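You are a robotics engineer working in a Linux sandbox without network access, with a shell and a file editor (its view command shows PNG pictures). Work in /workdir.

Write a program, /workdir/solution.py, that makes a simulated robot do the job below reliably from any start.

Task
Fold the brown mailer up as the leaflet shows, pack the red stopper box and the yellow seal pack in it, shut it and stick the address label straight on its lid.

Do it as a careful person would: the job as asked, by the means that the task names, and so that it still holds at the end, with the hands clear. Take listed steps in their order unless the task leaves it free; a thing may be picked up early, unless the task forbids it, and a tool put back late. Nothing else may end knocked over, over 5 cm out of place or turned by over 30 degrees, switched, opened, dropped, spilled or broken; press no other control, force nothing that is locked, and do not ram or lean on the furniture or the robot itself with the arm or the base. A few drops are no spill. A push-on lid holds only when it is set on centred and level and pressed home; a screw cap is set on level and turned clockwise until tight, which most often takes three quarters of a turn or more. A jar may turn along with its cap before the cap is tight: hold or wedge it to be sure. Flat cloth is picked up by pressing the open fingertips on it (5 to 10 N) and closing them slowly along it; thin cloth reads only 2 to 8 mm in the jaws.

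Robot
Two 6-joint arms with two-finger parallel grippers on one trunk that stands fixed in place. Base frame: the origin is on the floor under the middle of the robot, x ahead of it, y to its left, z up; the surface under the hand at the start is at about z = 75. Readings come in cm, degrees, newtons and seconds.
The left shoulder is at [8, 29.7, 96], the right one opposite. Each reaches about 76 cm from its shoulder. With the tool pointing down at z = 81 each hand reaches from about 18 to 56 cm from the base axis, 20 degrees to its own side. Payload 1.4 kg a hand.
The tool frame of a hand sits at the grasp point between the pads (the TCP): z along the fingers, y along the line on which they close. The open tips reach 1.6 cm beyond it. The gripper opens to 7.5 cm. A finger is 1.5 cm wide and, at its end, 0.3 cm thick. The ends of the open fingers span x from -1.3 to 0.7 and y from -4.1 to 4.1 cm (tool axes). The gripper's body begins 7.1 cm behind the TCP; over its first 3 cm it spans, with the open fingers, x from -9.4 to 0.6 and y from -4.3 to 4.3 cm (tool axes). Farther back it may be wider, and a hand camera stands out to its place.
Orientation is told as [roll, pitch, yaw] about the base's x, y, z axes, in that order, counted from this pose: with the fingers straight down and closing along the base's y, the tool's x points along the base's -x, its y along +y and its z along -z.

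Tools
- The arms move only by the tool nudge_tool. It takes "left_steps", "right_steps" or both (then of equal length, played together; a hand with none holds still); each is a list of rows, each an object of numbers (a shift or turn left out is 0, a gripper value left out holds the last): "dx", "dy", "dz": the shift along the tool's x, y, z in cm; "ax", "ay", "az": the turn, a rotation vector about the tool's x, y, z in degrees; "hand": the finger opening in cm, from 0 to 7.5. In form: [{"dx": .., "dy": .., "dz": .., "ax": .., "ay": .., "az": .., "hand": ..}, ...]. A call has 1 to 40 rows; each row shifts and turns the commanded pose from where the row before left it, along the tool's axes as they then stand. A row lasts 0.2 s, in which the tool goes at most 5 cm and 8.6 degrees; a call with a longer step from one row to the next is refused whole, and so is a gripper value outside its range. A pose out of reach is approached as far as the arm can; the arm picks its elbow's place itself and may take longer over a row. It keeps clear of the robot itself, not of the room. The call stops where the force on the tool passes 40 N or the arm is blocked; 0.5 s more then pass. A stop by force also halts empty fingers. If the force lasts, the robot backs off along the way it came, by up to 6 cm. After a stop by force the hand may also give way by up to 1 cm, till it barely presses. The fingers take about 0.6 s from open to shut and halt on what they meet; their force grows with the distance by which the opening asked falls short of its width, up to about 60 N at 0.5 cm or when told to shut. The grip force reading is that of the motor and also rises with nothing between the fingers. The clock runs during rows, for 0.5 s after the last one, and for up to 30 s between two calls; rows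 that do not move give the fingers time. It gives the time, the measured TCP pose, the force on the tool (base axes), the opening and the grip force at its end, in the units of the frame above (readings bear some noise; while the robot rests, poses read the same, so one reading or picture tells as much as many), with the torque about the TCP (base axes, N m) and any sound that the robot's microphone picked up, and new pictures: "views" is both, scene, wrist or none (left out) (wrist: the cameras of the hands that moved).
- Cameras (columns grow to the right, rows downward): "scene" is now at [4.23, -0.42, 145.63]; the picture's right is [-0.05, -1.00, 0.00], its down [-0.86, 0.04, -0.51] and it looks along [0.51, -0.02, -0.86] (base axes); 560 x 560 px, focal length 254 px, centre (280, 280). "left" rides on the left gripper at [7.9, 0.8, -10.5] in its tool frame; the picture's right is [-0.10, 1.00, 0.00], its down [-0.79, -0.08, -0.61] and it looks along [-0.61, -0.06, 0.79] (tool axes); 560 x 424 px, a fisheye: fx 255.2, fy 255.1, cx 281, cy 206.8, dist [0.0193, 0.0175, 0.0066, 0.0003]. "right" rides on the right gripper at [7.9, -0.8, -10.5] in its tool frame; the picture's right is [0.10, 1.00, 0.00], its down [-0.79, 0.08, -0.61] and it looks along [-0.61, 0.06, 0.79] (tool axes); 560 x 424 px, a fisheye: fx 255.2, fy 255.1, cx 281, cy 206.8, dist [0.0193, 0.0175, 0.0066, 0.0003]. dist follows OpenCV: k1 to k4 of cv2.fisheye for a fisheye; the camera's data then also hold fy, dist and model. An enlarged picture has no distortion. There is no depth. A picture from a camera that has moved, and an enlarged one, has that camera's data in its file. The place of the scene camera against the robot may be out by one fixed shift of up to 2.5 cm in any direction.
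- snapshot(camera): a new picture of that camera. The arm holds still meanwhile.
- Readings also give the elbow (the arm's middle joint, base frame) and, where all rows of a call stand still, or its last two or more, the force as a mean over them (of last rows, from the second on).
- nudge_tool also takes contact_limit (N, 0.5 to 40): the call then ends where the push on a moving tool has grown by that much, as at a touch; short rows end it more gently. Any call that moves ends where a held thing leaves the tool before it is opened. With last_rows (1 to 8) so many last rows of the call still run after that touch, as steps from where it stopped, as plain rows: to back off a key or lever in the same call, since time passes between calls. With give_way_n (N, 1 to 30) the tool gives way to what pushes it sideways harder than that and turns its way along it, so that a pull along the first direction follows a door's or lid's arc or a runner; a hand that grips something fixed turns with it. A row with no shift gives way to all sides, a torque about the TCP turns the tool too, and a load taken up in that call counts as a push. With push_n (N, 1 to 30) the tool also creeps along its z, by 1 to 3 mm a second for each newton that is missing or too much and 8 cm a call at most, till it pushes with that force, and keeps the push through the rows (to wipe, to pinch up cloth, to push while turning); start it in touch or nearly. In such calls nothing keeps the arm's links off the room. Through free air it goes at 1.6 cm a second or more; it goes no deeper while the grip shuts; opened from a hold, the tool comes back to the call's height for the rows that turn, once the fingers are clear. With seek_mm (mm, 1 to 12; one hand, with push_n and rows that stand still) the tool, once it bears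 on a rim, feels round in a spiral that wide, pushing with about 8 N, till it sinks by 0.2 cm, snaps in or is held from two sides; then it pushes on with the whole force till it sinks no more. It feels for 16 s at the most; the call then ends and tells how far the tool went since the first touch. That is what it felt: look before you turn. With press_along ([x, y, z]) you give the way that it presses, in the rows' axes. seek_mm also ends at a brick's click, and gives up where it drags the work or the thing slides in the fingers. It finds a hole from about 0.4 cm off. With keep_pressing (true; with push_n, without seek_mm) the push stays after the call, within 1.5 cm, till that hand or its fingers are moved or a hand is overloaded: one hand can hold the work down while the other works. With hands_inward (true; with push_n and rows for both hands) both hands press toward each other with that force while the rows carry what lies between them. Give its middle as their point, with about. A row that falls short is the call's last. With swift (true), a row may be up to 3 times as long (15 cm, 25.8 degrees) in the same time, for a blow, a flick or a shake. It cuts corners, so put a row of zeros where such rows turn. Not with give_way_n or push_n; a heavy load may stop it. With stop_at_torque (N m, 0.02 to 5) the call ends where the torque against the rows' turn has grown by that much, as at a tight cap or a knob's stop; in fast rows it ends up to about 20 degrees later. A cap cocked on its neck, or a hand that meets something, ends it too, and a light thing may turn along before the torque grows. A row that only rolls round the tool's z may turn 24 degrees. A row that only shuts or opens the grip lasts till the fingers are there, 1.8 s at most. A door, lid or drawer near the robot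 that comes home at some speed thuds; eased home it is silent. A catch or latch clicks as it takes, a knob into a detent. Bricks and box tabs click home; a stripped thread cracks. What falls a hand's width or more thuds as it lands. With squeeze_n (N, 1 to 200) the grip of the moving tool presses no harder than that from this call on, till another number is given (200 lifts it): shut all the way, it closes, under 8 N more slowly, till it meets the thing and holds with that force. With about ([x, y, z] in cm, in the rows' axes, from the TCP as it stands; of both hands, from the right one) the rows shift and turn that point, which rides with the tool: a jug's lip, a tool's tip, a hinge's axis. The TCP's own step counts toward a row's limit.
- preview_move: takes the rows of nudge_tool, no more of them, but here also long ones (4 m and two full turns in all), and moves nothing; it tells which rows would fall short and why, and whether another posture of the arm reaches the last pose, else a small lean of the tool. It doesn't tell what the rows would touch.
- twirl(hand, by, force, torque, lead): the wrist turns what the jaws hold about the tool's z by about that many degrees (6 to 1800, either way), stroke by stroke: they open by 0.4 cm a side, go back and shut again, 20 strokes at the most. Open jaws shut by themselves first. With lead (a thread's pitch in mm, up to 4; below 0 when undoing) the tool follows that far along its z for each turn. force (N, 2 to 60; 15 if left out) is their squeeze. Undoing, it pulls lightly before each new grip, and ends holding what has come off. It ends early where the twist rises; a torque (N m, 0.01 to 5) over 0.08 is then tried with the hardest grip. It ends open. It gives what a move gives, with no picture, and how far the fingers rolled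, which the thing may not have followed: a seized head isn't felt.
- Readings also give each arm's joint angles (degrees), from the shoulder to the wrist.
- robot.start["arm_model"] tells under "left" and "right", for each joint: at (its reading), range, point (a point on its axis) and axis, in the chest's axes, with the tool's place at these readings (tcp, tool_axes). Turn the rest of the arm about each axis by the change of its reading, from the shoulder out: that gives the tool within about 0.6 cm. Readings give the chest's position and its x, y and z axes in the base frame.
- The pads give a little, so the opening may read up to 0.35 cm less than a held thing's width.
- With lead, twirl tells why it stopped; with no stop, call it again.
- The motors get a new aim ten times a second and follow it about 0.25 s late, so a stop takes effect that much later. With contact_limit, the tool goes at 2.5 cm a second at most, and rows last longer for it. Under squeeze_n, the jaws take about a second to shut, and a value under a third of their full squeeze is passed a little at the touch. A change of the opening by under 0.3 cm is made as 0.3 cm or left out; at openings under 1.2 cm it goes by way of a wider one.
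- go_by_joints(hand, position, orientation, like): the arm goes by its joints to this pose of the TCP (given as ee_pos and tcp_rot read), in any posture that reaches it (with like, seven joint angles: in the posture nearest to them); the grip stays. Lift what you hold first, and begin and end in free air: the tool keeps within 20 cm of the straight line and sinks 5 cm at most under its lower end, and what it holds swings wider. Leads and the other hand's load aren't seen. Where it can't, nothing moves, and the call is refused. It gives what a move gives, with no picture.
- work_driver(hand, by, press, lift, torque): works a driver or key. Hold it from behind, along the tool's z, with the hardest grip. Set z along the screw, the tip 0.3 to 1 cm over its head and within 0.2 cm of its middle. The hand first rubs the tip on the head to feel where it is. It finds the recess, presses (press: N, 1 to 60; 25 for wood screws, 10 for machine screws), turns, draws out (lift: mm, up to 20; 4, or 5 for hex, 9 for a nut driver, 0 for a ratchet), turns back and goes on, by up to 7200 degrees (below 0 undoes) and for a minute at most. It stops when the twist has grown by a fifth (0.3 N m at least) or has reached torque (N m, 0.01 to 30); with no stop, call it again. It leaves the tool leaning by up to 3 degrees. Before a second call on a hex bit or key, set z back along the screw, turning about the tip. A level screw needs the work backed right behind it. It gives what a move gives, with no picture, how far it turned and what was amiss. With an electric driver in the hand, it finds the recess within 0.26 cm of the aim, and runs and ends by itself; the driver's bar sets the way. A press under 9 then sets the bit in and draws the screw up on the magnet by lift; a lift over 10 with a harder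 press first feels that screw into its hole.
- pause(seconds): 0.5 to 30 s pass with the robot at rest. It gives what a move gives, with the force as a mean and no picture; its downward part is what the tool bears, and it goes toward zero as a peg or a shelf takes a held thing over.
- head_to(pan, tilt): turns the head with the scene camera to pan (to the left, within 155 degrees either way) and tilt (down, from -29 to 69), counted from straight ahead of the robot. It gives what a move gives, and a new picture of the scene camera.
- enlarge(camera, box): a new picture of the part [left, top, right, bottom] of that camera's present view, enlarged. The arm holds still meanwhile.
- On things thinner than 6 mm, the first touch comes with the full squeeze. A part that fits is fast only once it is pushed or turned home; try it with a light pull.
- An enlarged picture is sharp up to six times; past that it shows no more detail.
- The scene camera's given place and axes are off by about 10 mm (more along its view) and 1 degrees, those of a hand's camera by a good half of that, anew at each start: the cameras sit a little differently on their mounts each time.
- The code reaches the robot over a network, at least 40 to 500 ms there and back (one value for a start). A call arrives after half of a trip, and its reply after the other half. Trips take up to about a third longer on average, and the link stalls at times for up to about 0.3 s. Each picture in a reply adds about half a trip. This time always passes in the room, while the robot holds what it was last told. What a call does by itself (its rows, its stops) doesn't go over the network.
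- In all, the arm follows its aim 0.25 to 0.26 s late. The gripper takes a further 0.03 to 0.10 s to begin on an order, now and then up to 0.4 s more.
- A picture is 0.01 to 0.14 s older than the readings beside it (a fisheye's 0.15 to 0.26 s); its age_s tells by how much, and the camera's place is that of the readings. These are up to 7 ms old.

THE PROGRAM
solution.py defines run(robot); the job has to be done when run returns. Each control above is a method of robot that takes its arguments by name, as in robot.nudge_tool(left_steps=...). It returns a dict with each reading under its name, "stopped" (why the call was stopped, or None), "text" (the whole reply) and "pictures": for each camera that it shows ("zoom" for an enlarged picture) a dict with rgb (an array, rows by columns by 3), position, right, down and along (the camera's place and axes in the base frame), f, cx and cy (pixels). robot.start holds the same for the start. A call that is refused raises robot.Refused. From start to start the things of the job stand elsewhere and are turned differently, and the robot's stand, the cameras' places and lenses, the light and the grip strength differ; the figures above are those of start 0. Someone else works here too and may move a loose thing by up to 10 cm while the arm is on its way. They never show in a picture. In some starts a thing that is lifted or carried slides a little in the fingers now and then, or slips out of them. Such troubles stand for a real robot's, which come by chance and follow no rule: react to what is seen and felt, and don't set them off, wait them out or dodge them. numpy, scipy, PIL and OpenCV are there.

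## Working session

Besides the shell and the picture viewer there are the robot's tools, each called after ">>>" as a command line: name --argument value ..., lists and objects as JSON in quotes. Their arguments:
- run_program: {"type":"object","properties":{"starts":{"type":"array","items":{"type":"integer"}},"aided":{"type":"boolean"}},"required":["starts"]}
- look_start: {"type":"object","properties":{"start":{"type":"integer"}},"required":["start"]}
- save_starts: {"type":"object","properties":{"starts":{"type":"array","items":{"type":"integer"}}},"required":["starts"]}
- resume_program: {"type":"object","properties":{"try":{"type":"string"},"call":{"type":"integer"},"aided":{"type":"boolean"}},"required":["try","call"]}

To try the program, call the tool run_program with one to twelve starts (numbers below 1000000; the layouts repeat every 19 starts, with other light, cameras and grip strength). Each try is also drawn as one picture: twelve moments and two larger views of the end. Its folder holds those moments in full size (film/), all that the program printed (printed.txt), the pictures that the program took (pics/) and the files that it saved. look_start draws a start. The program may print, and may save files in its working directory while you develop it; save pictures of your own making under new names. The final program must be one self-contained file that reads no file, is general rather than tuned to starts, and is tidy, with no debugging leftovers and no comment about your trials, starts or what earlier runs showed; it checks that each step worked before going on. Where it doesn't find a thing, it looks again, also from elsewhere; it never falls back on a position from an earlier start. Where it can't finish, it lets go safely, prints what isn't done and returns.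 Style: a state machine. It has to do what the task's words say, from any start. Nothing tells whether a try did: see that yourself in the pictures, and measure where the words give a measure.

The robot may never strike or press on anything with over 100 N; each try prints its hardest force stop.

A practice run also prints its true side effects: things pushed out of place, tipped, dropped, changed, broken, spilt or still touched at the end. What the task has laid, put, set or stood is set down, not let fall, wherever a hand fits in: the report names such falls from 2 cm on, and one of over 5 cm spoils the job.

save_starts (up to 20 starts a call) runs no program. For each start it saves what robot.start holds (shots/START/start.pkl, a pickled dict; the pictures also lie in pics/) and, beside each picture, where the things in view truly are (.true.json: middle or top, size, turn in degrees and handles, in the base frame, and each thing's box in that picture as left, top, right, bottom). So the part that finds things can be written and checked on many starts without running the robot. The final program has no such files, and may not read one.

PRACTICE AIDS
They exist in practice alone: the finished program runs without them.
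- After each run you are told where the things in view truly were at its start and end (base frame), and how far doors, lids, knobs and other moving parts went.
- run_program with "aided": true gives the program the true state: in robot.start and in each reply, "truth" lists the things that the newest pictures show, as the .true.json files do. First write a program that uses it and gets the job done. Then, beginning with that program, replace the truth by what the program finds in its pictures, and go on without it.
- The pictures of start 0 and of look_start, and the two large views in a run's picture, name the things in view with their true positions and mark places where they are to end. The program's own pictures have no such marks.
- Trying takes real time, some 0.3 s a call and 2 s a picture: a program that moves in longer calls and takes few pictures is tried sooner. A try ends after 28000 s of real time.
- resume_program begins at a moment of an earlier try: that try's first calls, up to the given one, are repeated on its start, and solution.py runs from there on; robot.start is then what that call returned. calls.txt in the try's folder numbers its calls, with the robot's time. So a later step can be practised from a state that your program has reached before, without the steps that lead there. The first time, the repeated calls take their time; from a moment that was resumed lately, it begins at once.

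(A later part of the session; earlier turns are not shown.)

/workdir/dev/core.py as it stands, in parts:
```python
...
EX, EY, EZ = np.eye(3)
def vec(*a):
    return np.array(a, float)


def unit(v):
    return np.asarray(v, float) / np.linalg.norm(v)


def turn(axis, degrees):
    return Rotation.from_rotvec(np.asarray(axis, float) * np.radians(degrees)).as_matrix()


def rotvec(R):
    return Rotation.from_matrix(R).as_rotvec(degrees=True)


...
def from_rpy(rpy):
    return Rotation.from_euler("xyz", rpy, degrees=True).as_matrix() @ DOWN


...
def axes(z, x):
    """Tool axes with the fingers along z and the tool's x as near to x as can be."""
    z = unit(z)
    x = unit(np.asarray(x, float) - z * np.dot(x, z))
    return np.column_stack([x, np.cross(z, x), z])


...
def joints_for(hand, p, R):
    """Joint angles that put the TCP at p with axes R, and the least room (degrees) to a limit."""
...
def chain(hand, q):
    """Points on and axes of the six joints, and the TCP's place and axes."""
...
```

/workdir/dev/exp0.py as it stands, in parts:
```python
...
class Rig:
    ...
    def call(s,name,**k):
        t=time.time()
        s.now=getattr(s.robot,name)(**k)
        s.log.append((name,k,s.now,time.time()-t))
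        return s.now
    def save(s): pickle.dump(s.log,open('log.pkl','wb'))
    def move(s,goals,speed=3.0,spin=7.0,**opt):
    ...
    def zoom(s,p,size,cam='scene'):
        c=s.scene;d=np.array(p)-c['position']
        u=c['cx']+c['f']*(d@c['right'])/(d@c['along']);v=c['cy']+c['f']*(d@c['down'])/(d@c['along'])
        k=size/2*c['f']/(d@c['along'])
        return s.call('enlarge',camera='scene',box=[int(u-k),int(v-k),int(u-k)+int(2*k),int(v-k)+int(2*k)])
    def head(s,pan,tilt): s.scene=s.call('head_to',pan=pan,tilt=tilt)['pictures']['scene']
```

```bash
cd /workdir; ls runs/004_start16; python3 -c "
import pickle
L=pickle.load(open('runs/004_start16/log.pkl','rb'))
for i in (2,5): print(L[i][0],len(L[i][1]['right_steps']),L[i][2]['text'],L[i][2].keys())
print([round(l[3],1) for l in L])
print(L[3][2].get('truth'))
"
```

```text
calls.txt
film
film.png
log.pkl
pics
printed.txt
solution.py
nudge_tool 27 time: 7.3
left_ee_pos: [15.0, 55.0, 97.12]
left_tcp_rot: [0.1, -0.4, 60.1]
left_ft_force: [0.3, -1.3, 0.2]
left_moment: [-0.01, 0.04, -0.02]
left_opening: 7.5
left_grasp_force: 0.1
left_joint angles: [-68.8, 7.7, 0.0, 98.3, 73.6, 90.1, -8.7]
left_elbow: [8.01, 35.1, 122.2]
right_ee_pos: [30.47, -10.18, 97.11]
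right_tcp_rot: [2.3, 22.5, -19.8]
right_ft_force: [-0.8, -0.9, 0.0]
right_moment: [0.04, -0.04, -0.01]
right_opening: 7.5
right_grasp_force: 0.1
right_joint angles: [24.7, 27.5, 0.0, 79.7, 87.6, 72.7, 42.7]
right_elbow: [18.91, -24.1, 119.41]
right hand out of reach, approached as far as the arm can: row 5 (row 5: joint 4 at its end (1 is at the shoulder); short by 0.5 cm and 4.0 degrees)
right joints allow a turn about the tool's z of: [70.0, -10.0]
chest position: [-0.0, 0.01, 95.99]
chest axes: [[1.0, 0.0, 0.0], [0.0, 1.0, 0.0], [0.0, 0.0, 1.0]]
head pan, tilt: [-0.1, 60.0] dict_keys(['stopped', 'text', 'time', 'left_ee_pos', 'left_tcp_rot', 'left_ft_force', 'left_moment', 'left_opening', 'left_grasp_force', 'left_joint angles', 'left_elbow', 'right_ee_pos', 'right_tcp_rot', 'right_ft_force', 'right_moment', 'right_opening', 'right_grasp_force', 'right_joint angles', 'right_elbow', 'right hand out of reach, approached as far as the arm can', "right joints allow a turn about the tool's z of", 'chest position', 'chest axes', 'head pan, tilt', 'truth', 'pictures'])
nudge_tool 5 time: 11.0
left_ee_pos: [15.0, 55.01, 97.12]
left_tcp_rot: [0.1, -0.4, 60.1]
left_ft_force: [-0.5, -0.9, -0.2]
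left_mean force: [-0.03, -0.86, -0.28]
left_moment: [0.0, -0.02, 0.02]
left_opening: 7.5
left_grasp_force: 0.0
left_joint angles: [-68.8, 7.7, 0.0, 98.3, 73.6, 90.1, -8.7]
left_elbow: [8.01, 35.1, 122.2]
right_ee_pos: [30.49, -10.16, 97.06]
right_tcp_rot: [2.2, 22.6, -19.9]
right_ft_force: [-0.6, 0.0, 0.3]
right_mean force: [-0.53, -0.05, -0.09]
right_moment: [0.02, -0.02, 0.01]
right_opening: 0.0
right_grasp_force: 36.9
right_joint angles: [24.7, 27.6, 0.0, 79.7, 87.6, 72.7, 42.8]
right_elbow: [18.91, -24.1, 119.41]
right joints allow a turn about the tool's z of: [70.0, -10.0]
chest position: [-0.0, 0.01, 95.99]
chest axes: [[1.0, 0.0, 0.0], [0.0, 1.0, 0.0], [0.0, 0.0, 1.0]]
head pan, tilt: [-0.1, 60.0] dict_keys(['stopped', 'text', 'time', 'left_ee_pos', 'left_tcp_rot', 'left_ft_force', 'left_mean force', 'left_moment', 'left_opening', 'left_grasp_force', 'left_joint angles', 'left_elbow', 'right_ee_pos', 'right_tcp_rot', 'right_ft_force', 'right_mean force', 'right_moment', 'right_opening', 'right_grasp_force', 'right_joint angles', 'right_elbow', "right joints allow a turn about the tool's z of", 'chest position', 'chest axes', 'head pan, tilt', 'truth', 'pictures'])
[2.7, 5.4, 4.5, 2.3, 1.9, 4.7, 1.5, 1.7, 7.4, 1.7, 1.7, 4.4, 1.8, 1.5, 4.8, 2.0, 1.6, 6.6, 1.9, 1.9]
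[{'name': 'brown mailer', 'centre': [43.1, -3.4, 75.1], 'size': [19.6, 12.3, 0.3], 'yaw': -90.0, 'tilt': 0, 'foot_top_z': [75.0, 75.3]}, {'name': 'red stopper box', 'centre': [47.7, 32.6, 76.4], 'size': [7.5, 5.6, 2.8], 'yaw': -5.0, 'tilt': 0, 'foot_top_z': [75.0, 77.8]}, {'name': 'brown mailer inside', 'top': [43.5, -3.4, 75.3], 'size': [15.2, 9.6], 'yaw': -90.0}, {'name': 'yellow seal pack', 'centre': [66.2, 35.9, 75.9], 'size': [9.5, 5.2, 1.8], 'yaw': 152.0, 'tilt': 0, 'foot_top_z': [75.0, 76.8]}, {'name': 'address label', 'centre': [50.5, -35.8, 82.5], 'size': [6.0, 8.5, 0.0], 'yaw': -76.0, 'tilt': 0, 'foot_top_z': [82.4, 82.6]}, {'name': 'brown mailer right front ear', 'centre': [33.5, -15.7, 75.1], 'handles': [[33.9, -17.9, 75.1]], 'moves': 'turns', 'axis': [-1.0, 0.0, 0.0], 'pivot': [33.3, -12.9, 75.1], 'now': -0.0, 'shut_open': [90.0, 0.0]}, {'name': 'brown mailer front wall', 'centre': [33.4, -3.4, 75.1], 'moves': 'turns', 'axis': [0.0, 1.0, 0.0], 'pivot': [36.9, -3.4, 75.1], 'now': 0.0, 'shut_open': [90.0, 0.0]}, {'name': 'brown mailer right outer wall', 'centre': [43.1, -16.8, 75.1], 'moves': 'turns', 'axis': [-1.0, 0.0, 0.0], 'pivot': [43.1, -13.3, 75.1], 'now': 0.0, 'shut_open': [90.0, 0.0]}, {'name': 'brown mailer right wall top', 'centre': [43.0, -20.7, 75.1], 'moves': 'turns', 'axis': [-1.0, 0.0, 0.0], 'pivot': [43.0, -20.4, 75.1], 'now': 0.0, 'shut_open': [90.0, 0.0]}, {'name': 'brown mailer left front ear', 'centre': [33.5, 8.8, 75.1], 'handles': [[33.9, 11.0, 75.1]], 'moves': 'turns', 'axis': [1.0, 0.0, 0.0], 'pivot': [33.3, 6.1, 75.1], 'now': -0.0, 'shut_open': [90.0, 0.0]}, {'name': 'brown mailer right inner wall', 'centre': [43.0, -24.5, 75.1], 'handles': [[43.0, -27.3, 75.1]], 'moves': 'turns', 'axis': [-1.0, 0.0, 0.0], 'pivot': [43.0, -21.0, 75.1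], 'now': 0.0, 'shut_open': [90.0, 0.0]}, {'name': 'brown mailer right back ear', 'centre': [52.6, -15.7, 75.1], 'handles': [[52.2, -17.9, 75.1]], 'moves': 'turns', 'axis': [-1.0, 0.0, 0.0], 'pivot': [52.8, -12.9, 75.1], 'now': 0.0, 'shut_open': [90.0, 0.0]}, {'name': 'brown mailer back wall', 'centre': [52.8, -3.4, 75.1], 'moves': 'turns', 'axis': [0.0, -1.0, 0.0], 'pivot': [49.2, -3.4, 75.1], 'now': -0.0, 'shut_open': [90.0, 0.0]}, {'name': 'brown mailer left outer wall', 'centre': [43.1, 10.0, 75.1], 'moves': 'turns', 'axis': [1.0, 0.0, 0.0], 'pivot': [43.1, 6.4, 75.1], 'now': 0.0, 'shut_open': [90.0, 0.0]}, {'name': 'brown mailer left wall top', 'centre': [43.1, 13.9, 75.1], 'moves': 'turns', 'axis': [1.0, 0.0, 0.0], 'pivot': [43.1, 13.5, 75.1], 'now': 0.0, 'shut_open': [90.0, 0.0]}, {'name': 'brown mailer left back ear', 'centre': [52.7, 8.8, 75.1], 'handles': [[52.3, 11.0, 75.1]], 'moves': 'turns', 'axis': [1.0, 0.0, 0.0], 'pivot': [52.9, 6.0, 75.1], 'now': 0.0, 'shut_open': [90.0, 0.0]}]
```

```bash
cd /workdir/dev && cat >> exp0.py <<'E'
    def jpath(s,h,p,R,o=None,start=None):
        p0,R0=start or s.cmd[h]
        q0,_=joints_for(h,p0,R0);q1,room=joints_for(h,p,R)
        if room<1: print('NOT REACHABLE',h,p,np.round(q1))
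        n=max(1,int(np.abs(q1-q0).max()/5))
        while True:
            out=[chain(h,q0+(q1-q0)*k/n)[2:] for k in range(n+1)]
            if all(np.linalg.norm(a[0]-b[0])<2.9 and np.linalg.norm(rotvec(a[1].T@b[1]))<6.9 for a,b in zip(out,out[1:])): break
            n+=1
        return [(a,b,o) for a,b in out[1:-1]]+[(np.array(p,float),R,o)]
E
cat > e1.py <<'E'
def run(robot):
    g=Rig(robot)
    g.head(0,60)
    g.move({'left':[(vec(15,55,97),from_rpy([0,0,60]),None)]})
    cam=g.scene['position'];p=vec(32,4,100);v=unit(cam-p)
    z=unit(EY-v*(EY@v))
    Ra,Rb=axes(z,np.cross(v,z)),axes(z,-v)
    for R,o in ((Ra,0),(Rb,0),(Rb,2),(Rb,7.5),(Rb@turn(EZ,45),4),(Rb@turn(EZ,-45),4)):
        g.move({'right':g.jpath('right',p,R,o)+[(p,R,o)]*4},views='wrist')
        g.zoom(p-R[:,2]*8,30);g.zoom(p-R[:,2]*2.5,12)
    g.save()
E
cat core.py exp0.py e1.py > ../solution.py
```

```text
(no output)
```

>>> run_program --starts '[16]' --aided true

```text
start 16: the program ran to its end; ended at 40 s after 20 calls; force stops 0; side effects: none; picture: runs/005_start16/film.png
truly, at the start (base frame, cm): brown mailer middle [43.1, -3.4, 75.1], turned -90.0 degrees; red stopper box middle [47.7, 32.6, 76.4], turned -5.0 degrees; brown mailer inside top [43.5, -3.4, 75.3], turned -90.0 degrees; yellow seal pack middle [66.2, 35.9, 75.9], turned 152.0 degrees; address label middle [50.5, -35.8, 82.5], turned -76.0 degrees; brown mailer right front ear middle [33.5, -15.7, 75.1], turned to -0.0 degrees (shut 90.0, open 0.0); brown mailer left front ear middle [33.5, 8.8, 75.1], turned to -0.0 degrees (shut 90.0, open 0.0); brown mailer front wall middle [33.4, -3.4, 75.1], turned to 0.0 degrees (shut 90.0, open 0.0); brown mailer left wall top middle [43.1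, 13.9, 75.1], turned to 0.0 degrees (shut 90.0, open 0.0); brown mailer right outer wall middle [43.1, -16.8, 75.1], turned to 0.0 degrees (shut 90.0, open 0.0); brown mailer left inner wall middle [43.1, 17.7, 75.1], turned to 0.0 degrees (shut 90.0, open 0.0); brown mailer left outer wall middle [43.1, 10.0, 75.1], turned to 0.0 degrees (shut 90.0, open 0.0); brown mailer right wall top middle [43.0, -20.7, 75.1], turned to 0.0 degrees (shut 90.0, open 0.0); brown mailer right inner wall middle [43.0, -24.5, 75.1], turned to 0.0 degrees (shut 90.0, open 0.0); brown mailer right back ear middle [52.6, -15.7, 75.1], turned to 0.0 degrees (shut 90.0, open 0.0); brown mailer left back ear middle [52.7, 8.8, 75.1], turned to 0.0 degrees (shut 90.0, open 0.0)
truly, at the end (base frame, cm): brown mailer middle [43.1, -3.4, 75.1], turned -90.0 degrees; red stopper box middle [47.7, 32.6, 76.4], turned -5.0 degrees; brown mailer inside top [43.5, -3.4, 75.3], turned -90.0 degrees; yellow seal pack middle [66.2, 35.9, 75.9], turned 152.0 degrees; address label middle [50.5, -35.8, 82.5], turned -76.0 degrees; brown mailer left front ear middle [33.5, 8.8, 75.1], turned to -0.0 degrees (shut 90.0, open 0.0); brown mailer front wall middle [33.4, -3.4, 75.1], turned to 0.0 degrees (shut 90.0, open 0.0); brown mailer left outer wall middle [43.1, 10.0, 75.1], turned to 0.0 degrees (shut 90.0, open 0.0); brown mailer left wall top middle [43.1, 13.9, 75.1], turned to 0.0 degrees (shut 90.0, open 0.0); brown mailer left inner wall middle [43.1, 17.7, 75.1], turned to 0.0 degrees (shut 90.0, open 0.0); brown mailer right front ear middle [33.5, -15.7, 75.1], turned to -0.0 degrees (shut 90.0, open 0.0); brown mailer left back ear middle [52.7, 8.8, 75.1], turned to 0.0 degrees (shut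 90.0, open 0.0); brown mailer back wall middle [52.8, -3.4, 75.1], turned to -0.0 degrees (shut 90.0, open 0.0); brown mailer right outer wall middle [43.1, -16.8, 75.1], turned to 0.0 degrees (shut 90.0, open 0.0); brown mailer right wall top middle [43.0, -20.7, 75.1], turned to 0.0 degrees (shut 90.0, open 0.0); brown mailer right back ear middle [52.6, -15.7, 75.1], turned to 0.0 degrees (shut 90.0, open 0.0)
truly, parts that move: brown mailer right front ear turns from 90 (shut) to 0 (open) degrees: -0 at the start, -0 to -0 on the way, -0 at the end; brown mailer left front ear turns from 90 (shut) to 0 (open) degrees: -0 at the start, -0 to -0 on the way, -0 at the end; brown mailer front wall turns from 90 (shut) to 0 (open) degrees: 0 at the start, 0 to 0 on the way, 0 at the end; brown mailer left wall top turns from 90 (shut) to 0 (open) degrees: 0 at the start, 0 to 0 on the way, 0 at the end; brown mailer right outer wall turns from 90 (shut) to 0 (open) degrees: 0 at the start, 0 to 0 on the way, 0 at the end; brown mailer left inner wall turns from 90 (shut) to 0 (open) degrees: 0 at the start, 0 to 0 on the way, 0 at the end; brown mailer left outer wall turns from 90 (shut) to 0 (open) degrees: 0 at the start, 0 to 0 on the way, 0 at the end; brown mailer right wall top turns from 90 (shut) to 0 (open) degrees: 0 at the start, 0 to 0 on the way, 0 at the end
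2 left t 5.4 at [14.98 54.93 97.03] err [-0.02 -0.07  0.03] [0.4 0.1 0. ] F [-0.8, -2.0, -1.6] o 7.5 room 15
3 right t 12.9 at [ 32.07   4.   100.1 ] err [0.07 0.   0.1 ] [ 0.  -0.4 -0.2] F [1.4, -0.2, 0.6] o 0.0 room 14
6 right t 19.6 at [32.2   3.96 99.78] err [ 0.2  -0.04 -0.22] [-0.2  0.4 -0.2] F [0.8, -0.4, -0.3] o 0.0 room 15
9 right t 23.0 at [32.18  3.95 99.85] err [ 0.18 -0.05 -0.15] [-0.3  0.1 -0.1] F [0.7, 0.2, -0.9] o 2.01 room 15
12 right t 26.7 at [ 32.09   3.97 100.08] err [ 0.09 -0.03  0.08] [ 0.2  0.1 -0.1] F [0.9, 0.7, -0.1] o 7.5 room 14
15 right t 31.5 at [ 31.91   4.02 100.02] err [-0.09  0.02  0.02] [ 0.1 -0.3 -0.2] F [0.1, -0.5, -0.5] o 3.99 room 17
18 right t 38.1 at [ 32.11   3.98 100.11] err [ 0.11 -0.02  0.11] [ 0.1  0.1 -0. ] F [0.6, 0.3, 0.0] o 3.99 room 6
```

```bash
cd /workdir; cat > dev/mont.py <<'E'
import sys,glob
from PIL import Image,ImageDraw
def mont(files,out='/tmp/a.png',cols=3,size=560):
    rows=(len(files)+cols-1)//cols
    ims=[Image.open(f).convert('RGB') for f in files]
    ims=[i.resize((size,int(size*i.height/i.width)),Image.LANCZOS) for i in ims]
    hh=max(i.height for i in ims)
    W=Image.new('RGB',(cols*size,rows*hh))
    for i,(f,im) in enumerate(zip(files,ims)):
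        ImageDraw.Draw(im).text((3,3),f.split('/')[-1][:-4],fill=(255,255,0))
        W.paste(im,(i%cols*size,i//cols*hh))
    W.save(out)
if __name__=='__main__':
    run=sorted(glob.glob('/workdir/runs/%03d_*'%int(sys.argv[1])))[0]
    f=sorted(glob.glob(run+'/pics/*%s.png'%sys.argv[2]))
    print(len(f))
    f=eval('f[%s]'%sys.argv[3]) if ',' not in sys.argv[3] else [f[i] for i in eval(sys.argv[3])]
    mont(f,cols=int(sys.argv[4]) if len(sys.argv)>4 else 3,size=int(sys.argv[5]) if len(sys.argv)>5 else 560)
E
python3 dev/mont.py 5 zoom 0,1,2,3,6,7,8,9,11 3
```

```text
12
```

View /tmp/a.png

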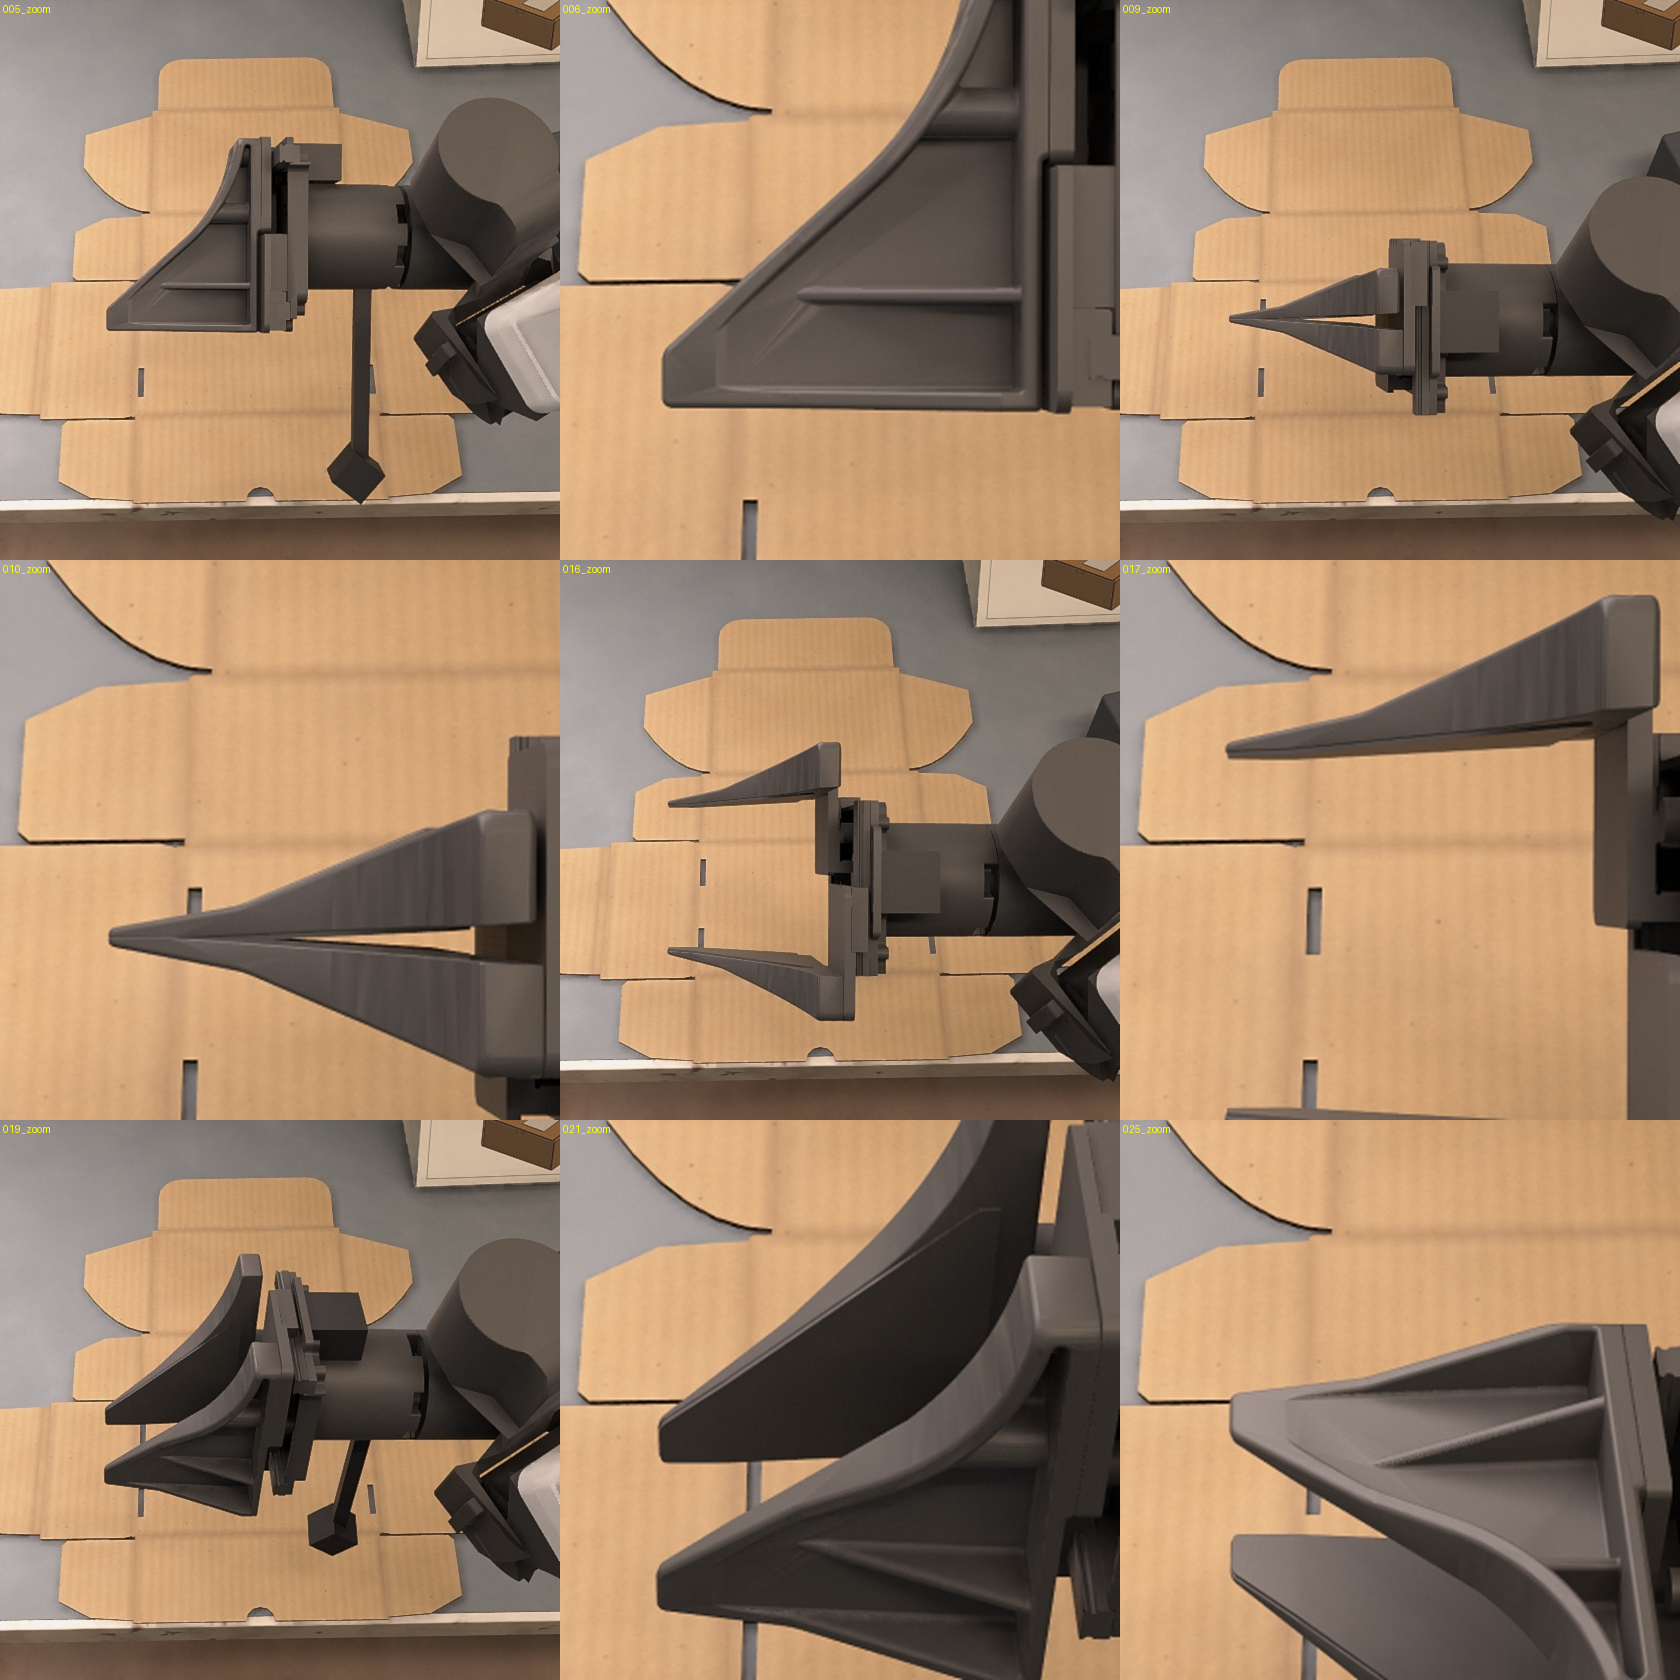

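```bash
cd /workdir/dev && cat >> exp0.py <<'E'
    def truth(s):
        out=[]
        for t in s.now.get('truth',[]):
            n=t['name'].replace('brown mailer','').strip()
            if 'now' in t:
                if abs(t['now'])>0.5: out.append('%s %.0f'%(n,t['now']))
            elif n=='': out.append('M %s %s %s'%(t['centre'],t['yaw'],t['tilt']))
        print('   T',len(s.log),'; '.join(out))
TIP=vec(0,0,1.6)
def at(tip,R,o=None,off=TIP): return (np.array(tip,float)-R@off,R,o)
E
cat > e2.py <<'E'
def run(robot):
    g=Rig(robot)
    g.head(0,60)
    RL=from_rpy([-15,0,0]);RR=from_rpy([20,0,0])
    c=vec(43.1,-3.4,75.25)
    g.move({'left':[at(c+vec(0,4,3),RL,0)],'right':[at(vec(43.1,-30,85),RR,0),at(vec(43.1,-29.5,77),RR,0)]})
    for z in (1,0.5,0,-0.5,-1.0):
        g.move({'left':[at(c+vec(0,4,z),RL,0)],'right':[at(vec(43.1,-29.5,75+max(z,-.5)),RR,0)]},speed=0.5)
    g.zoom(vec(43,-22,78),25);g.truth()
    for y in (-28.5,-28,-27.5,-27):
        g.move({'right':[at(vec(43.1,y,74.6),RR,0)]},speed=0.3)
    g.zoom(vec(43,-22,78),25);g.truth()
    for z in (75.2,75.8,76.5,78):
        g.move({'right':[at(vec(43.1,-27+(z-75)**2/28,z),RR,0)]},speed=0.3)
        g.zoom(vec(43,-22,78),25);g.truth()
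    for a in (25,45,70,90):
        r=13.8
        g.move({'right':[at(vec(43.1,-13.2-r*np.cos(np.radians(b)),75.1+r*np.sin(np.radians(b))),RR,0) for b in (a-10,a-5,a)]},speed=1)
        g.zoom(vec(43,-18,80),30);g.truth()
    g.move({'right':[at(vec(43.1,-26,92),RR,0)]})
    g.zoom(vec(43,-18,80),30);g.truth()
    g.call('pause',seconds=5)
    g.zoom(vec(43,-18,80),30);g.truth()
    g.save()
E
cat core.py exp0.py e2.py > ../solution.py
```

```text
(no output)
```

>>> run_program --starts '[16]' --aided true

```text
start 16: the program ran to its end; ended at 47 s after 33 calls; force stops 0; side effects: sp mailer is still touched; picture: runs/006_start16/film.png
truly, at the start (base frame, cm): brown mailer middle [43.1, -3.4, 75.1], turned -90.0 degrees; red stopper box middle [47.7, 32.6, 76.4], turned -5.0 degrees; brown mailer inside top [43.5, -3.4, 75.3], turned -90.0 degrees; yellow seal pack middle [66.2, 35.9, 75.9], turned 152.0 degrees; address label middle [50.5, -35.8, 82.5], turned -76.0 degrees; brown mailer right front ear middle [33.5, -15.7, 75.1], turned to -0.0 degrees (shut 90.0, open 0.0); brown mailer left front ear middle [33.5, 8.8, 75.1], turned to -0.0 degrees (shut 90.0, open 0.0); brown mailer front wall middle [33.4, -3.4, 75.1], turned to 0.0 degrees (shut 90.0, open 0.0); brown mailer left wall top middle [43.1, 13.9, 75.1], turned to 0.0 degrees (shut 90.0, open 0.0); brown mailer right outer wall middle [43.1, -16.8, 75.1], turned to 0.0 degrees (shut 90.0, open 0.0); brown mailer left inner wall middle [43.1, 17.7, 75.1], turned to 0.0 degrees (shut 90.0, open 0.0); brown mailer left outer wall middle [43.1, 10.0, 75.1], turned to 0.0 degrees (shut 90.0, open 0.0); brown mailer right wall top middle [43.0, -20.7, 75.1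], turned to 0.0 degrees (shut 90.0, open 0.0); brown mailer right inner wall middle [43.0, -24.5, 75.1], turned to 0.0 degrees (shut 90.0, open 0.0); brown mailer right back ear middle [52.6, -15.7, 75.1], turned to 0.0 degrees (shut 90.0, open 0.0); brown mailer left back ear middle [52.7, 8.8, 75.1], turned to 0.0 degrees (shut 90.0, open 0.0)
truly, at the end (base frame, cm): brown mailer middle [43.1, -3.4, 75.1], turned -90.0 degrees; red stopper box middle [47.7, 32.6, 76.4], turned -5.0 degrees; brown mailer inside top [43.5, -3.4, 75.3], turned -90.0 degrees; yellow seal pack middle [66.2, 35.9, 75.9], turned 152.0 degrees; address label middle [50.5, -35.8, 82.5], turned -76.0 degrees; brown mailer left outer wall middle [43.1, 10.0, 75.1], turned to 0.0 degrees (shut 90.0, open 0.0); brown mailer back wall middle [52.8, -3.5, 75.1], turned to 0.0 degrees (shut 90.0, open 0.0); brown mailer front wall middle [33.4, -3.4, 75.1], turned to 0.0 degrees (shut 90.0, open 0.0); brown mailer left back ear middle [52.7, 8.8, 75.1], turned to 0.0 degrees (shut 90.0, open 0.0); brown mailer left front ear middle [33.5, 8.8, 75.1], turned to 0.0 degrees (shut 90.0, open 0.0); brown mailer left wall top middle [43.1, 13.9, 75.1], turned to -0.0 degrees (shut 90.0, open 0.0); brown mailer left inner wall middle [43.1, 17.7, 75.1], turned to -0.0 degrees (shut 90.0, open 0.0); brown mailer right outer wall middle [43.1, -16.8, 75.1], turned to 0.0 degrees (shut 90.0, open 0.0); brown mailer right inner wall middle [43.0, -24.5, 75.1], turned to -0.0 degrees (shut 90.0, open 0.0); brown mailer right wall top middle [43.0, -20.7, 75.1], turned to -0.0 degrees (shut 90.0, open 0.0); brown mailer right back ear middle [52.6, -15.7, 75.2], turned to 0.0 degrees (shut 90.0, open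 0.0)
truly, parts that move: brown mailer right front ear turns from 90 (shut) to 0 (open) degrees: -0 at the start, -0 to -0 on the way, 0 at the end; brown mailer left front ear turns from 90 (shut) to 0 (open) degrees: -0 at the start, -0 to -0 on the way, 0 at the end; brown mailer front wall turns from 90 (shut) to 0 (open) degrees: 0 at the start, 0 to 0 on the way, 0 at the end; brown mailer left wall top turns from 90 (shut) to 0 (open) degrees: 0 at the start, 0 to 0 on the way, -0 at the end; brown mailer right outer wall turns from 90 (shut) to 0 (open) degrees: 0 at the start, 0 to 0 on the way, 0 at the end; brown mailer left inner wall turns from 90 (shut) to 0 (open) degrees: 0 at the start, 0 to 0 on the way, -0 at the end; brown mailer left outer wall turns from 90 (shut) to 0 (open) degrees: 0 at the start, 0 to 0 on the way, 0 at the end; brown mailer right wall top turns from 90 (shut) to 0 (open) degrees: 0 at the start, 0 to 0 on the way, -0 at the end
 79.69] err [ 0.11 -0.3   3.19] [-0.1 -0.3 -0.3] F [-5.0, -0.6, 14.1] o 0.0 room 38
6 left t 9.8 at [43.3   1.14 76.79] err [0.2  0.13 0.49] [ 0.2 -0.5  0.1] F [0.8, 0.6, 2.1] o 0.0 room 44
6 right t 9.8 at [ 43.21 -30.35  79.67] err [ 0.11 -0.3   3.67] [-0.1 -0.3 -0.3] F [-5.9, -1.5, 17.2] o 0.0 room 38
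7 left t 10.9 at [43.26  1.09 76.74] err [0.16 0.08 0.94] [ 0.2 -0.5  0. ] F [-3.1, 2.5, 3.9] o 0.0 room 44
7 right t 10.9 at [ 43.21 -30.35  79.68] err [ 0.11 -0.3   3.68] [-0.  -0.3 -0.3] F [-5.7, -2.8, 15.9] o 0.0 room 38
   T 8 M [43.1, -3.4, 75.1] -90.0 0
9 right t 13.2 at [ 43.28 -30.18  79.64] err [ 0.18 -1.13  3.54] [-0.  -0.5 -1.4] F [-5.8, -4.2, 17.0] o 0.0 room 39
10 right t 14.5 at [ 43.28 -30.12  79.64] err [ 0.18 -1.57  3.54] [-0.5 -0.4 -1.8] F [-4.0, -6.2, 18.2] o 0.0 room 40
11 right t 15.8 at [ 43.23 -30.01  79.57] err [ 0.13 -1.96  3.47] [-0.8 -0.3 -2.3] F [-6.8, -7.5, 17.7] o 0.0 room 40
12 right t 17.1 at [ 43.22 -29.93  79.49] err [ 0.12 -2.38  3.39] [-1.6 -0.1 -2.7] F [-5.7, -7.7, 18.1] o 0.0 room 40
   T 13 M [43.1, -3.4, 75.1] -90.0 0
14 right t 19.1 at [ 43.21 -29.92  79.51] err [ 0.11 -2.37  2.81] [-1.8 -0.1 -2.8] F [-4.6, -8.0, 14.9] o 0.0 room 40
   T 15 M [43.1, -3.4, 75.1] -90.0 0
16 right t 21.2 at [ 43.2  -29.93  79.51] err [ 0.1  -2.41  2.21] [-2.4  0.1 -2.8] F [-3.4, -8.9, 12.3] o 0.0 room 40
   T 17 M [43.1, -3.4, 75.1] -90.0 0
18 right t 23.2 at [ 43.18 -29.91  79.51] err [ 0.08 -2.44  1.51] [-2.4  0.1 -2.7] F [-2.4, -8.2, 8.5] o 0.0 room 40
   T 19 M [43.1, -3.4, 75.1] -90.0 0
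20 right t 25.9 at [ 42.83 -28.7   79.76] err [-0.27 -1.47  0.26] [-2.2  0.8 -1.3] F [-1.5, -3.3, 2.3] o 0.0 room 39
   T 21 M [43.1, -3.4, 75.1] -90.0 0
22 right t 28.6 at [ 42.97 -26.65  81.98] err [-0.13 -0.4  -0.46] [-0.7  0.4  0. ] F [-2.8, 0.5, 0.3] o 0.0 room 36
   T 23 M [43.1, -3.4, 75.1] -90.0 0
24 right t 31.5 at [ 43.03 -23.93  85.88] err [-0.07 -0.42 -0.48] [-0.7  0.2  0. ] F [-0.5, -0.8, -0.6] o 0.0 room 31
   T 25 M [43.1, -3.4, 75.1] -90.0 0
26 right t 34.6 at [ 43.1  -18.77  89.19] err [ 0.   -0.3  -0.38] [-0.4  0.1 -0.1] F [1.6, -1.3, 0.1] o 0.0 room 27
   T 27 M [43.1, -3.4, 75.1] -90.0 0
28 right t 37.5 at [ 43.03 -14.04  90.55] err [-0.07 -0.29  0.15] [ 0.2 -0.2  0. ] F [-1.6, -0.5, -0.8] o 0.0 room 26
   T 29 M [43.1, -3.4, 75.1] -90.0 0
30 right t 40.0 at [ 43.11 -26.54  93.4 ] err [ 0.01  0.01 -0.1 ] [-0.3  0.  -0.2] F [-1.2, 0.0, -0.6] o 0.0 room 14
   T 31 M [43.1, -3.4, 75.1] -90.0 0
   T 33 M [43.1, -3.4, 75.1] -90.0 0
```

```bash
cd /workdir; python3 dev/mont.py 6 zoom : 4 400
```

```text
12
```

View /tmp/a.png

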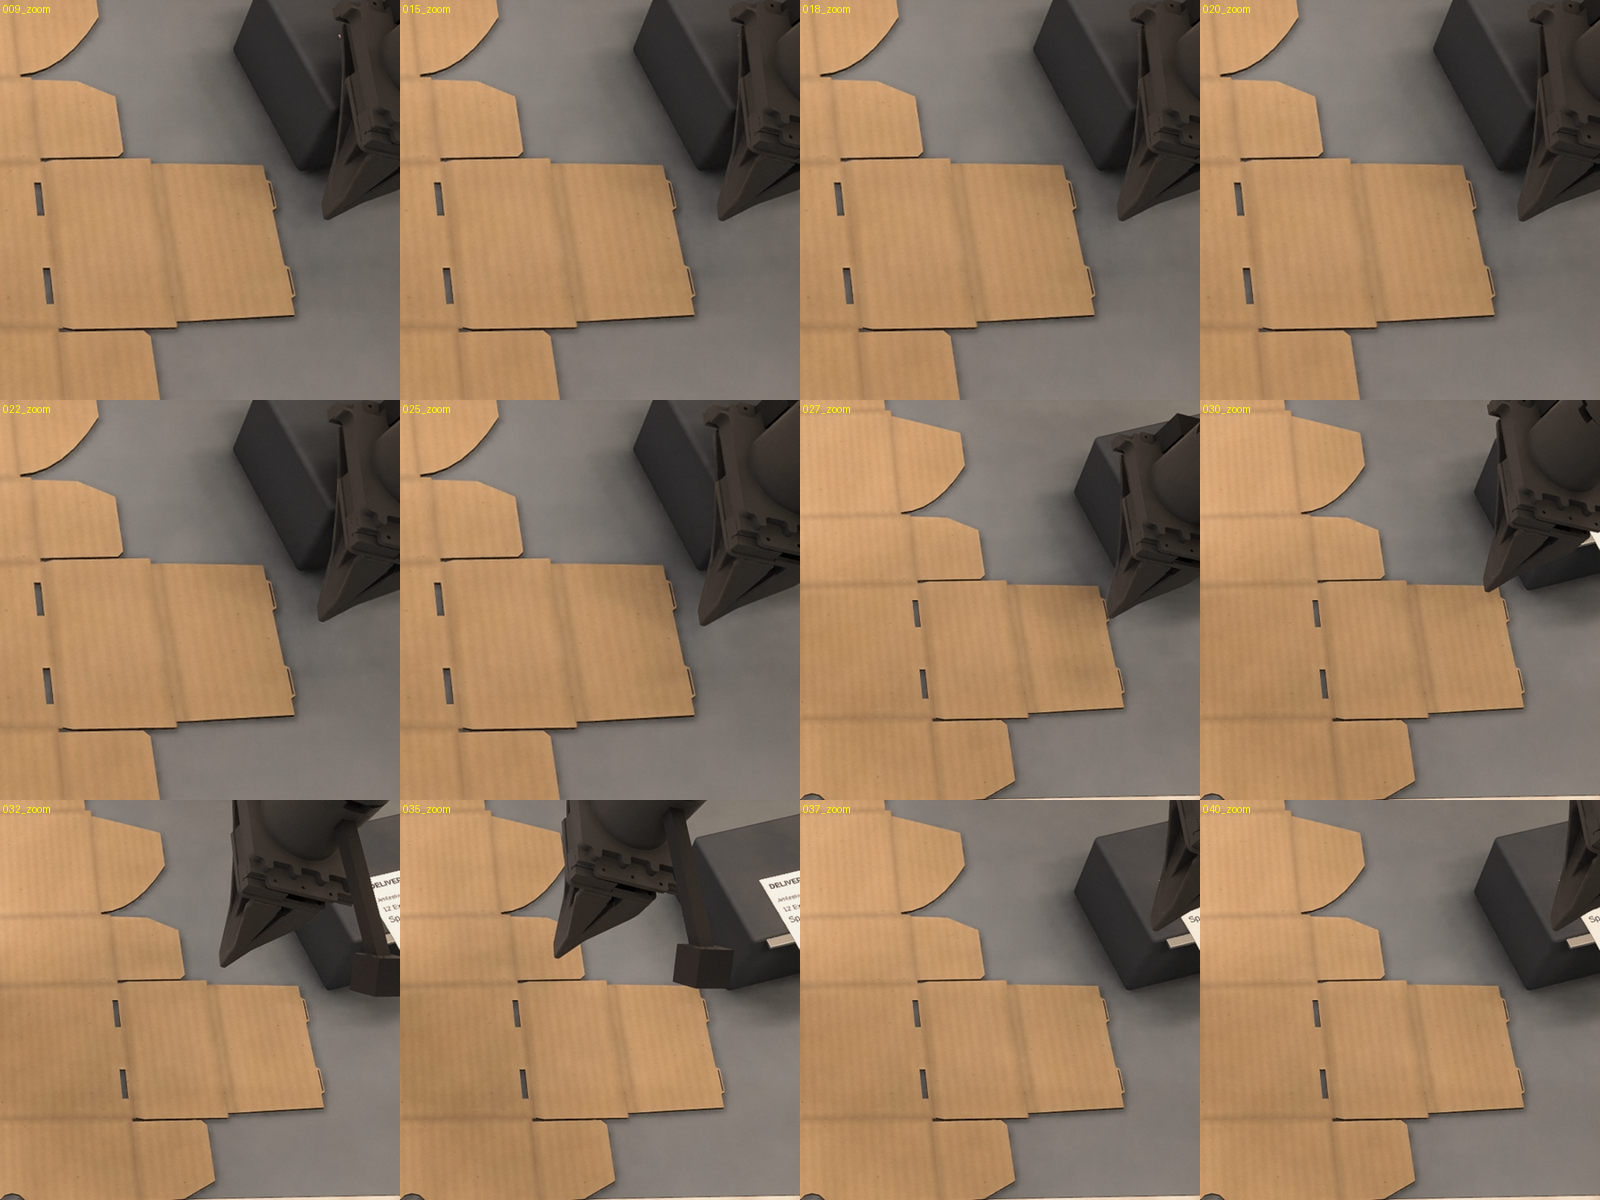

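```bash
cd /workdir; python3 -c "
import pickle
L=pickle.load(open('runs/006_start16/log.pkl','rb'))
print([(round(l[3],1),l[2]['time']) for l in L])
"; head -20 runs/006_start16/printed.txt
```

```text
2 left t 4.8 at [43.16  1.34 79.93] err [0.06 0.33 0.13] [ 0.4 -0.2  0.1] F [-1.5, 0.6, -0.4] o 0.0 room 38
2 right t 4.8 at [ 43.21 -30.35  79.72] err [ 0.11 -0.3   1.22] [-0.1 -0.3 -0.3] F [-1.7, -1.5, 9.4] o 0.0 room 38
3 left t 6.5 at [43.31  1.12 78.11] err [0.21 0.11 0.31] [ 0.2 -0.6  0.1] F [0.0, 0.1, 1.5] o 0.0 room 42
3 right t 6.5 at [ 43.21 -30.35  79.72] err [ 0.11 -0.3   2.22] [-0.1 -0.2 -0.3] F [-1.9, -1.0, 10.2] o 0.0 room 38
4 left t 7.6 at [43.31  1.13 77.61] err [0.21 0.12 0.31] [ 0.2 -0.5  0.1] F [1.4, -1.0, 0.3] o 0.0 room 42
4 right t 7.6 at [ 43.21 -30.35  79.7 ] err [ 0.11 -0.3   2.7 ] [-0.1 -0.3 -0.3] F [-3.9, -1.7, 12.6] o 0.0 room 38
5 left t 8.7 at [43.38  1.09 77.15] err [0.28 0.08 0.35] [ 0.2 -0.6  0.1] F [-0.7, 0.4, 1.0] o 0.0 room 43
5 right t 8.7 at [ 43.21 -30.35  79.69] err [ 0.11 -0.3   3.19] [-0.1 -0.3 -0.3] F [-5.0, -0.6, 14.1] o 0.0 room 38
6 left t 9.8 at [43.3   1.14 76.79] err [0.2  0.13 0.49] [ 0.2 -0.5  0.1] F [0.8, 0.6, 2.1] o 0.0 room 44
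6 right t 9.8 at [ 43.21 -30.35  79.67] err [ 0.11 -0.3   3.67] [-0.1 -0.3 -0.3] F [-5.9, -1.5, 17.2] o 0.0 room 38
7 left t 10.9 at [43.26  1.09 76.74] err [0.16 0.08 0.94] [ 0.2 -0.5  0. ] F [-3.1, 2.5, 3.9] o 0.0 room 44
7 right t 10.9 at [ 43.21 -30.35  79.68] err [ 0.11 -0.3   3.68] [-0.  -0.3 -0.3] F [-5.7, -2.8, 15.9] o 0.0 room 38
   T 8 M [43.1, -3.4, 75.1] -90.0 0
9 right t 13.2 at [ 43.28 -30.18  79.64] err [ 0.18 -1.13  3.54] [-0.  -0.5 -1.4] F [-5.8, -4.2, 17.0] o 0.0 room 39
10 right t 14.5 at [ 43.28 -30.12  79.64] err [ 0.18 -1.57  3.54] [-0.5 -0.4 -1.8] F [-4.0, -6.2, 18.2] o 0.0 room 40
11 right t 15.8 at [ 43.23 -30.01  79.57] err [ 0.13 -1.96  3.47] [-0.8 -0.3 -2.3] F [-6.8, -7.5, 17.7] o 0.0 room 40
12 right t 17.1 at [ 43.22 -29.93  79.49] err [ 0.12 -2.38  3.39] [-1.6 -0.1 -2.7] F [-5.7, -7.7, 18.1] o 0.0 room 40
   T 13 M [43.1, -3.4, 75.1] -90.0 0
14 right t 19.1 at [ 43.21 -29.92  79.51] err [ 0.11 -2.37  2.81] [-1.8 -0.1 -2.8] F [-4.6, -8.0, 14.9] o 0.0 room 40
   T 15 M [43.1, -3.4, 75.1] -90.0 0Traceback (most recent call last):
  File "<string>", line 4, in <module>
    print([(round(l[3],1),l[2]['time']) for l in L])
                          ~~~~^^^^^^^^
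KeyError: 'time'
```

>>> save_starts --starts '[35,54,73,92,111]'

```text
shots/35: start.pkl, pics/000_scene.true.json, pics/000_right.true.json, pics/000_left.true.json
shots/54: start.pkl, pics/000_scene.true.json, pics/000_right.true.json, pics/000_left.true.json
shots/73: start.pkl, pics/000_scene.true.json, pics/000_right.true.json, pics/000_left.true.json
shots/92: start.pkl, pics/000_scene.true.json, pics/000_right.true.json, pics/000_left.true.json
shots/111: start.pkl, pics/000_scene.true.json, pics/000_right.true.json, pics/000_left.true.json
```

```bash
cd /workdir; python3 -c "
import json,pickle,numpy as np
for s in (16,35,54,73,92,111):
    th={}
    for c in ['scene','left','right']:
        for t in json.load(open(f'shots/{s}/pics/000_{c}.true.json'))['things']: th[t['name']]=t
    st=pickle.load(open(f'shots/{s}/start.pkl','rb'))
    print(s,st['left_ee_pos'],st['right_ee_pos'],st['head pan, tilt'], st['pictures']['scene']['f'],st['pictures']['scene']['position'])
    print([(t.get('centre',t.get('top')),t['yaw']) for n,t in th.items() if 'size' in t])
"
```

```text
16 [30.15, 14.12, 96.5] [30.31, -13.57, 96.53] [-5.9, 57.9] 216.8 [  4.38  -0.93 145.8 ]
[([43.1, -3.4, 75.1], -90.0), ([47.7, 32.6, 76.4], -5.0), ([43.5, -3.4, 75.3], -90.0), ([66.2, 35.9, 75.9], 152.0), ([50.5, -35.8, 82.5], -76.0)]
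35 [25.0, 47.92, 102.05] [30.4, -13.06, 96.46] [-1.7, 51.2] 290.7 [  5.5   -0.3  146.93]
[([43.1, -3.4, 75.1], -90.0), ([47.7, 32.6, 76.4], -5.0), ([43.5, -3.4, 75.3], -90.0), ([66.2, 35.9, 75.9], 152.0), ([50.5, -35.8, 82.5], -76.0)]
54 [24.79, 11.16, 102.05] [31.95, -9.02, 96.45] [-1.7, 52.3] 226.1 [  5.33  -0.29 146.74]
[([43.1, -3.4, 75.1], -90.0), ([47.7, 32.6, 76.4], -5.0), ([43.5, -3.4, 75.3], -90.0), ([66.2, 35.9, 75.9], 152.0), ([50.5, -35.8, 82.5], -76.0)]
73 [30.82, 12.66, 96.56] [27.39, -44.72, 101.87] [-3.5, 61.8] 272.7 [  3.74  -0.52 145.22]
[([43.1, -3.4, 75.1], -90.0), ([47.8, 32.6, 76.4], -5.0), ([43.5, -3.4, 75.3], -90.0), ([66.3, 35.9, 75.9], 152.0), ([50.5, -35.8, 82.5], -76.0), ([54.4, -34.8, 78.7], -76.0)]
92 [25.01, 47.94, 102.95] [30.18, -13.55, 96.49] [-1.9, 50.5] 231.7 [  5.6   -0.34 147.05]
[([43.1, -3.4, 75.1], -90.0), ([47.7, 32.6, 76.4], -5.0), ([43.5, -3.4, 75.3], -90.0), ([66.2, 35.9, 75.9], 152.0), ([50.5, -35.8, 82.5], -76.0), ([54.4, -34.8, 78.7], -76.0)]
111 [30.55, 13.46, 96.49] [30.45, -12.95, 98.85] [-7.3, 56.5] 228.6 [  4.59  -1.18 146.04]
[([43.1, -3.4, 75.1], -90.0), ([47.8, 32.6, 76.4], -5.0), ([43.5, -3.4, 75.3], -90.0), ([66.3, 35.9, 75.9], 152.0), ([50.5, -35.8, 82.5], -76.0)]
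```

```bash
cd /workdir/dev && cat > e2.py <<'E'
def run(robot):
    t0=time.time()
    V={216.8:0,290.7:1,226.1:2,272.7:3}[robot.start['pictures']['scene']['f']]
    g=Rig(robot)
    g.head(0,60)
    RR=from_rpy([20,0,0])
    RL=[from_rpy([-20,0,0]),from_rpy([-50,0,0]),from_rpy([0,0,90]),from_rpy([-30,0,0])@turn(EZ,-90)][V]
    if V==3: RL=turn(EX,-30)@from_rpy([0,0,90])
    off=TIP+(vec(0.6,0,0) if V>=2 else 0)
    c=vec(43.1,-7,75.25)
    g.move({'right':g.jpath('right',*at(c+vec(0,0,12),RR,0))})
    g.move({'left':g.jpath('left',*at(vec(43.1,22.5,88),RL,0,off))})
    g.move({'right':[at(c+vec(0,0,2),RR,0),at(c+vec(0,0,-2),RR,0)],'left':[at(vec(43.1,22.5,77),RL,0,off),at(vec(43.1,22.5,74.2),RL,0,off)]},speed=1.5)
    g.move({'left':[at(vec(43.1,19.6,74.5),RL,0,off)]},speed=0.5)
    g.zoom(vec(43,16,78),25);g.truth()
    r=13.3
    def arc(a): return at(vec(43.1,6.4+r*np.cos(np.radians(a)),75.1+r*np.sin(np.radians(a))),RL,0,off)
    a0=0
    for a in (8,20,45,75):
        g.move({'left':[arc(b) for b in np.linspace(a0,a,5)[1:]]},speed=0.8);a0=a
        g.zoom(vec(43,14,80),30);g.truth()
    g.move({'left':[at(vec(43.1,20,93),RL,0)]})
    g.zoom(vec(43,14,80),30);g.truth()
    print([round(l[3],1) for l in g.log],t0,time.time()-t0)
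E
cat core.py exp0.py e2.py > ../solution.py
```

```text
(no output)
```

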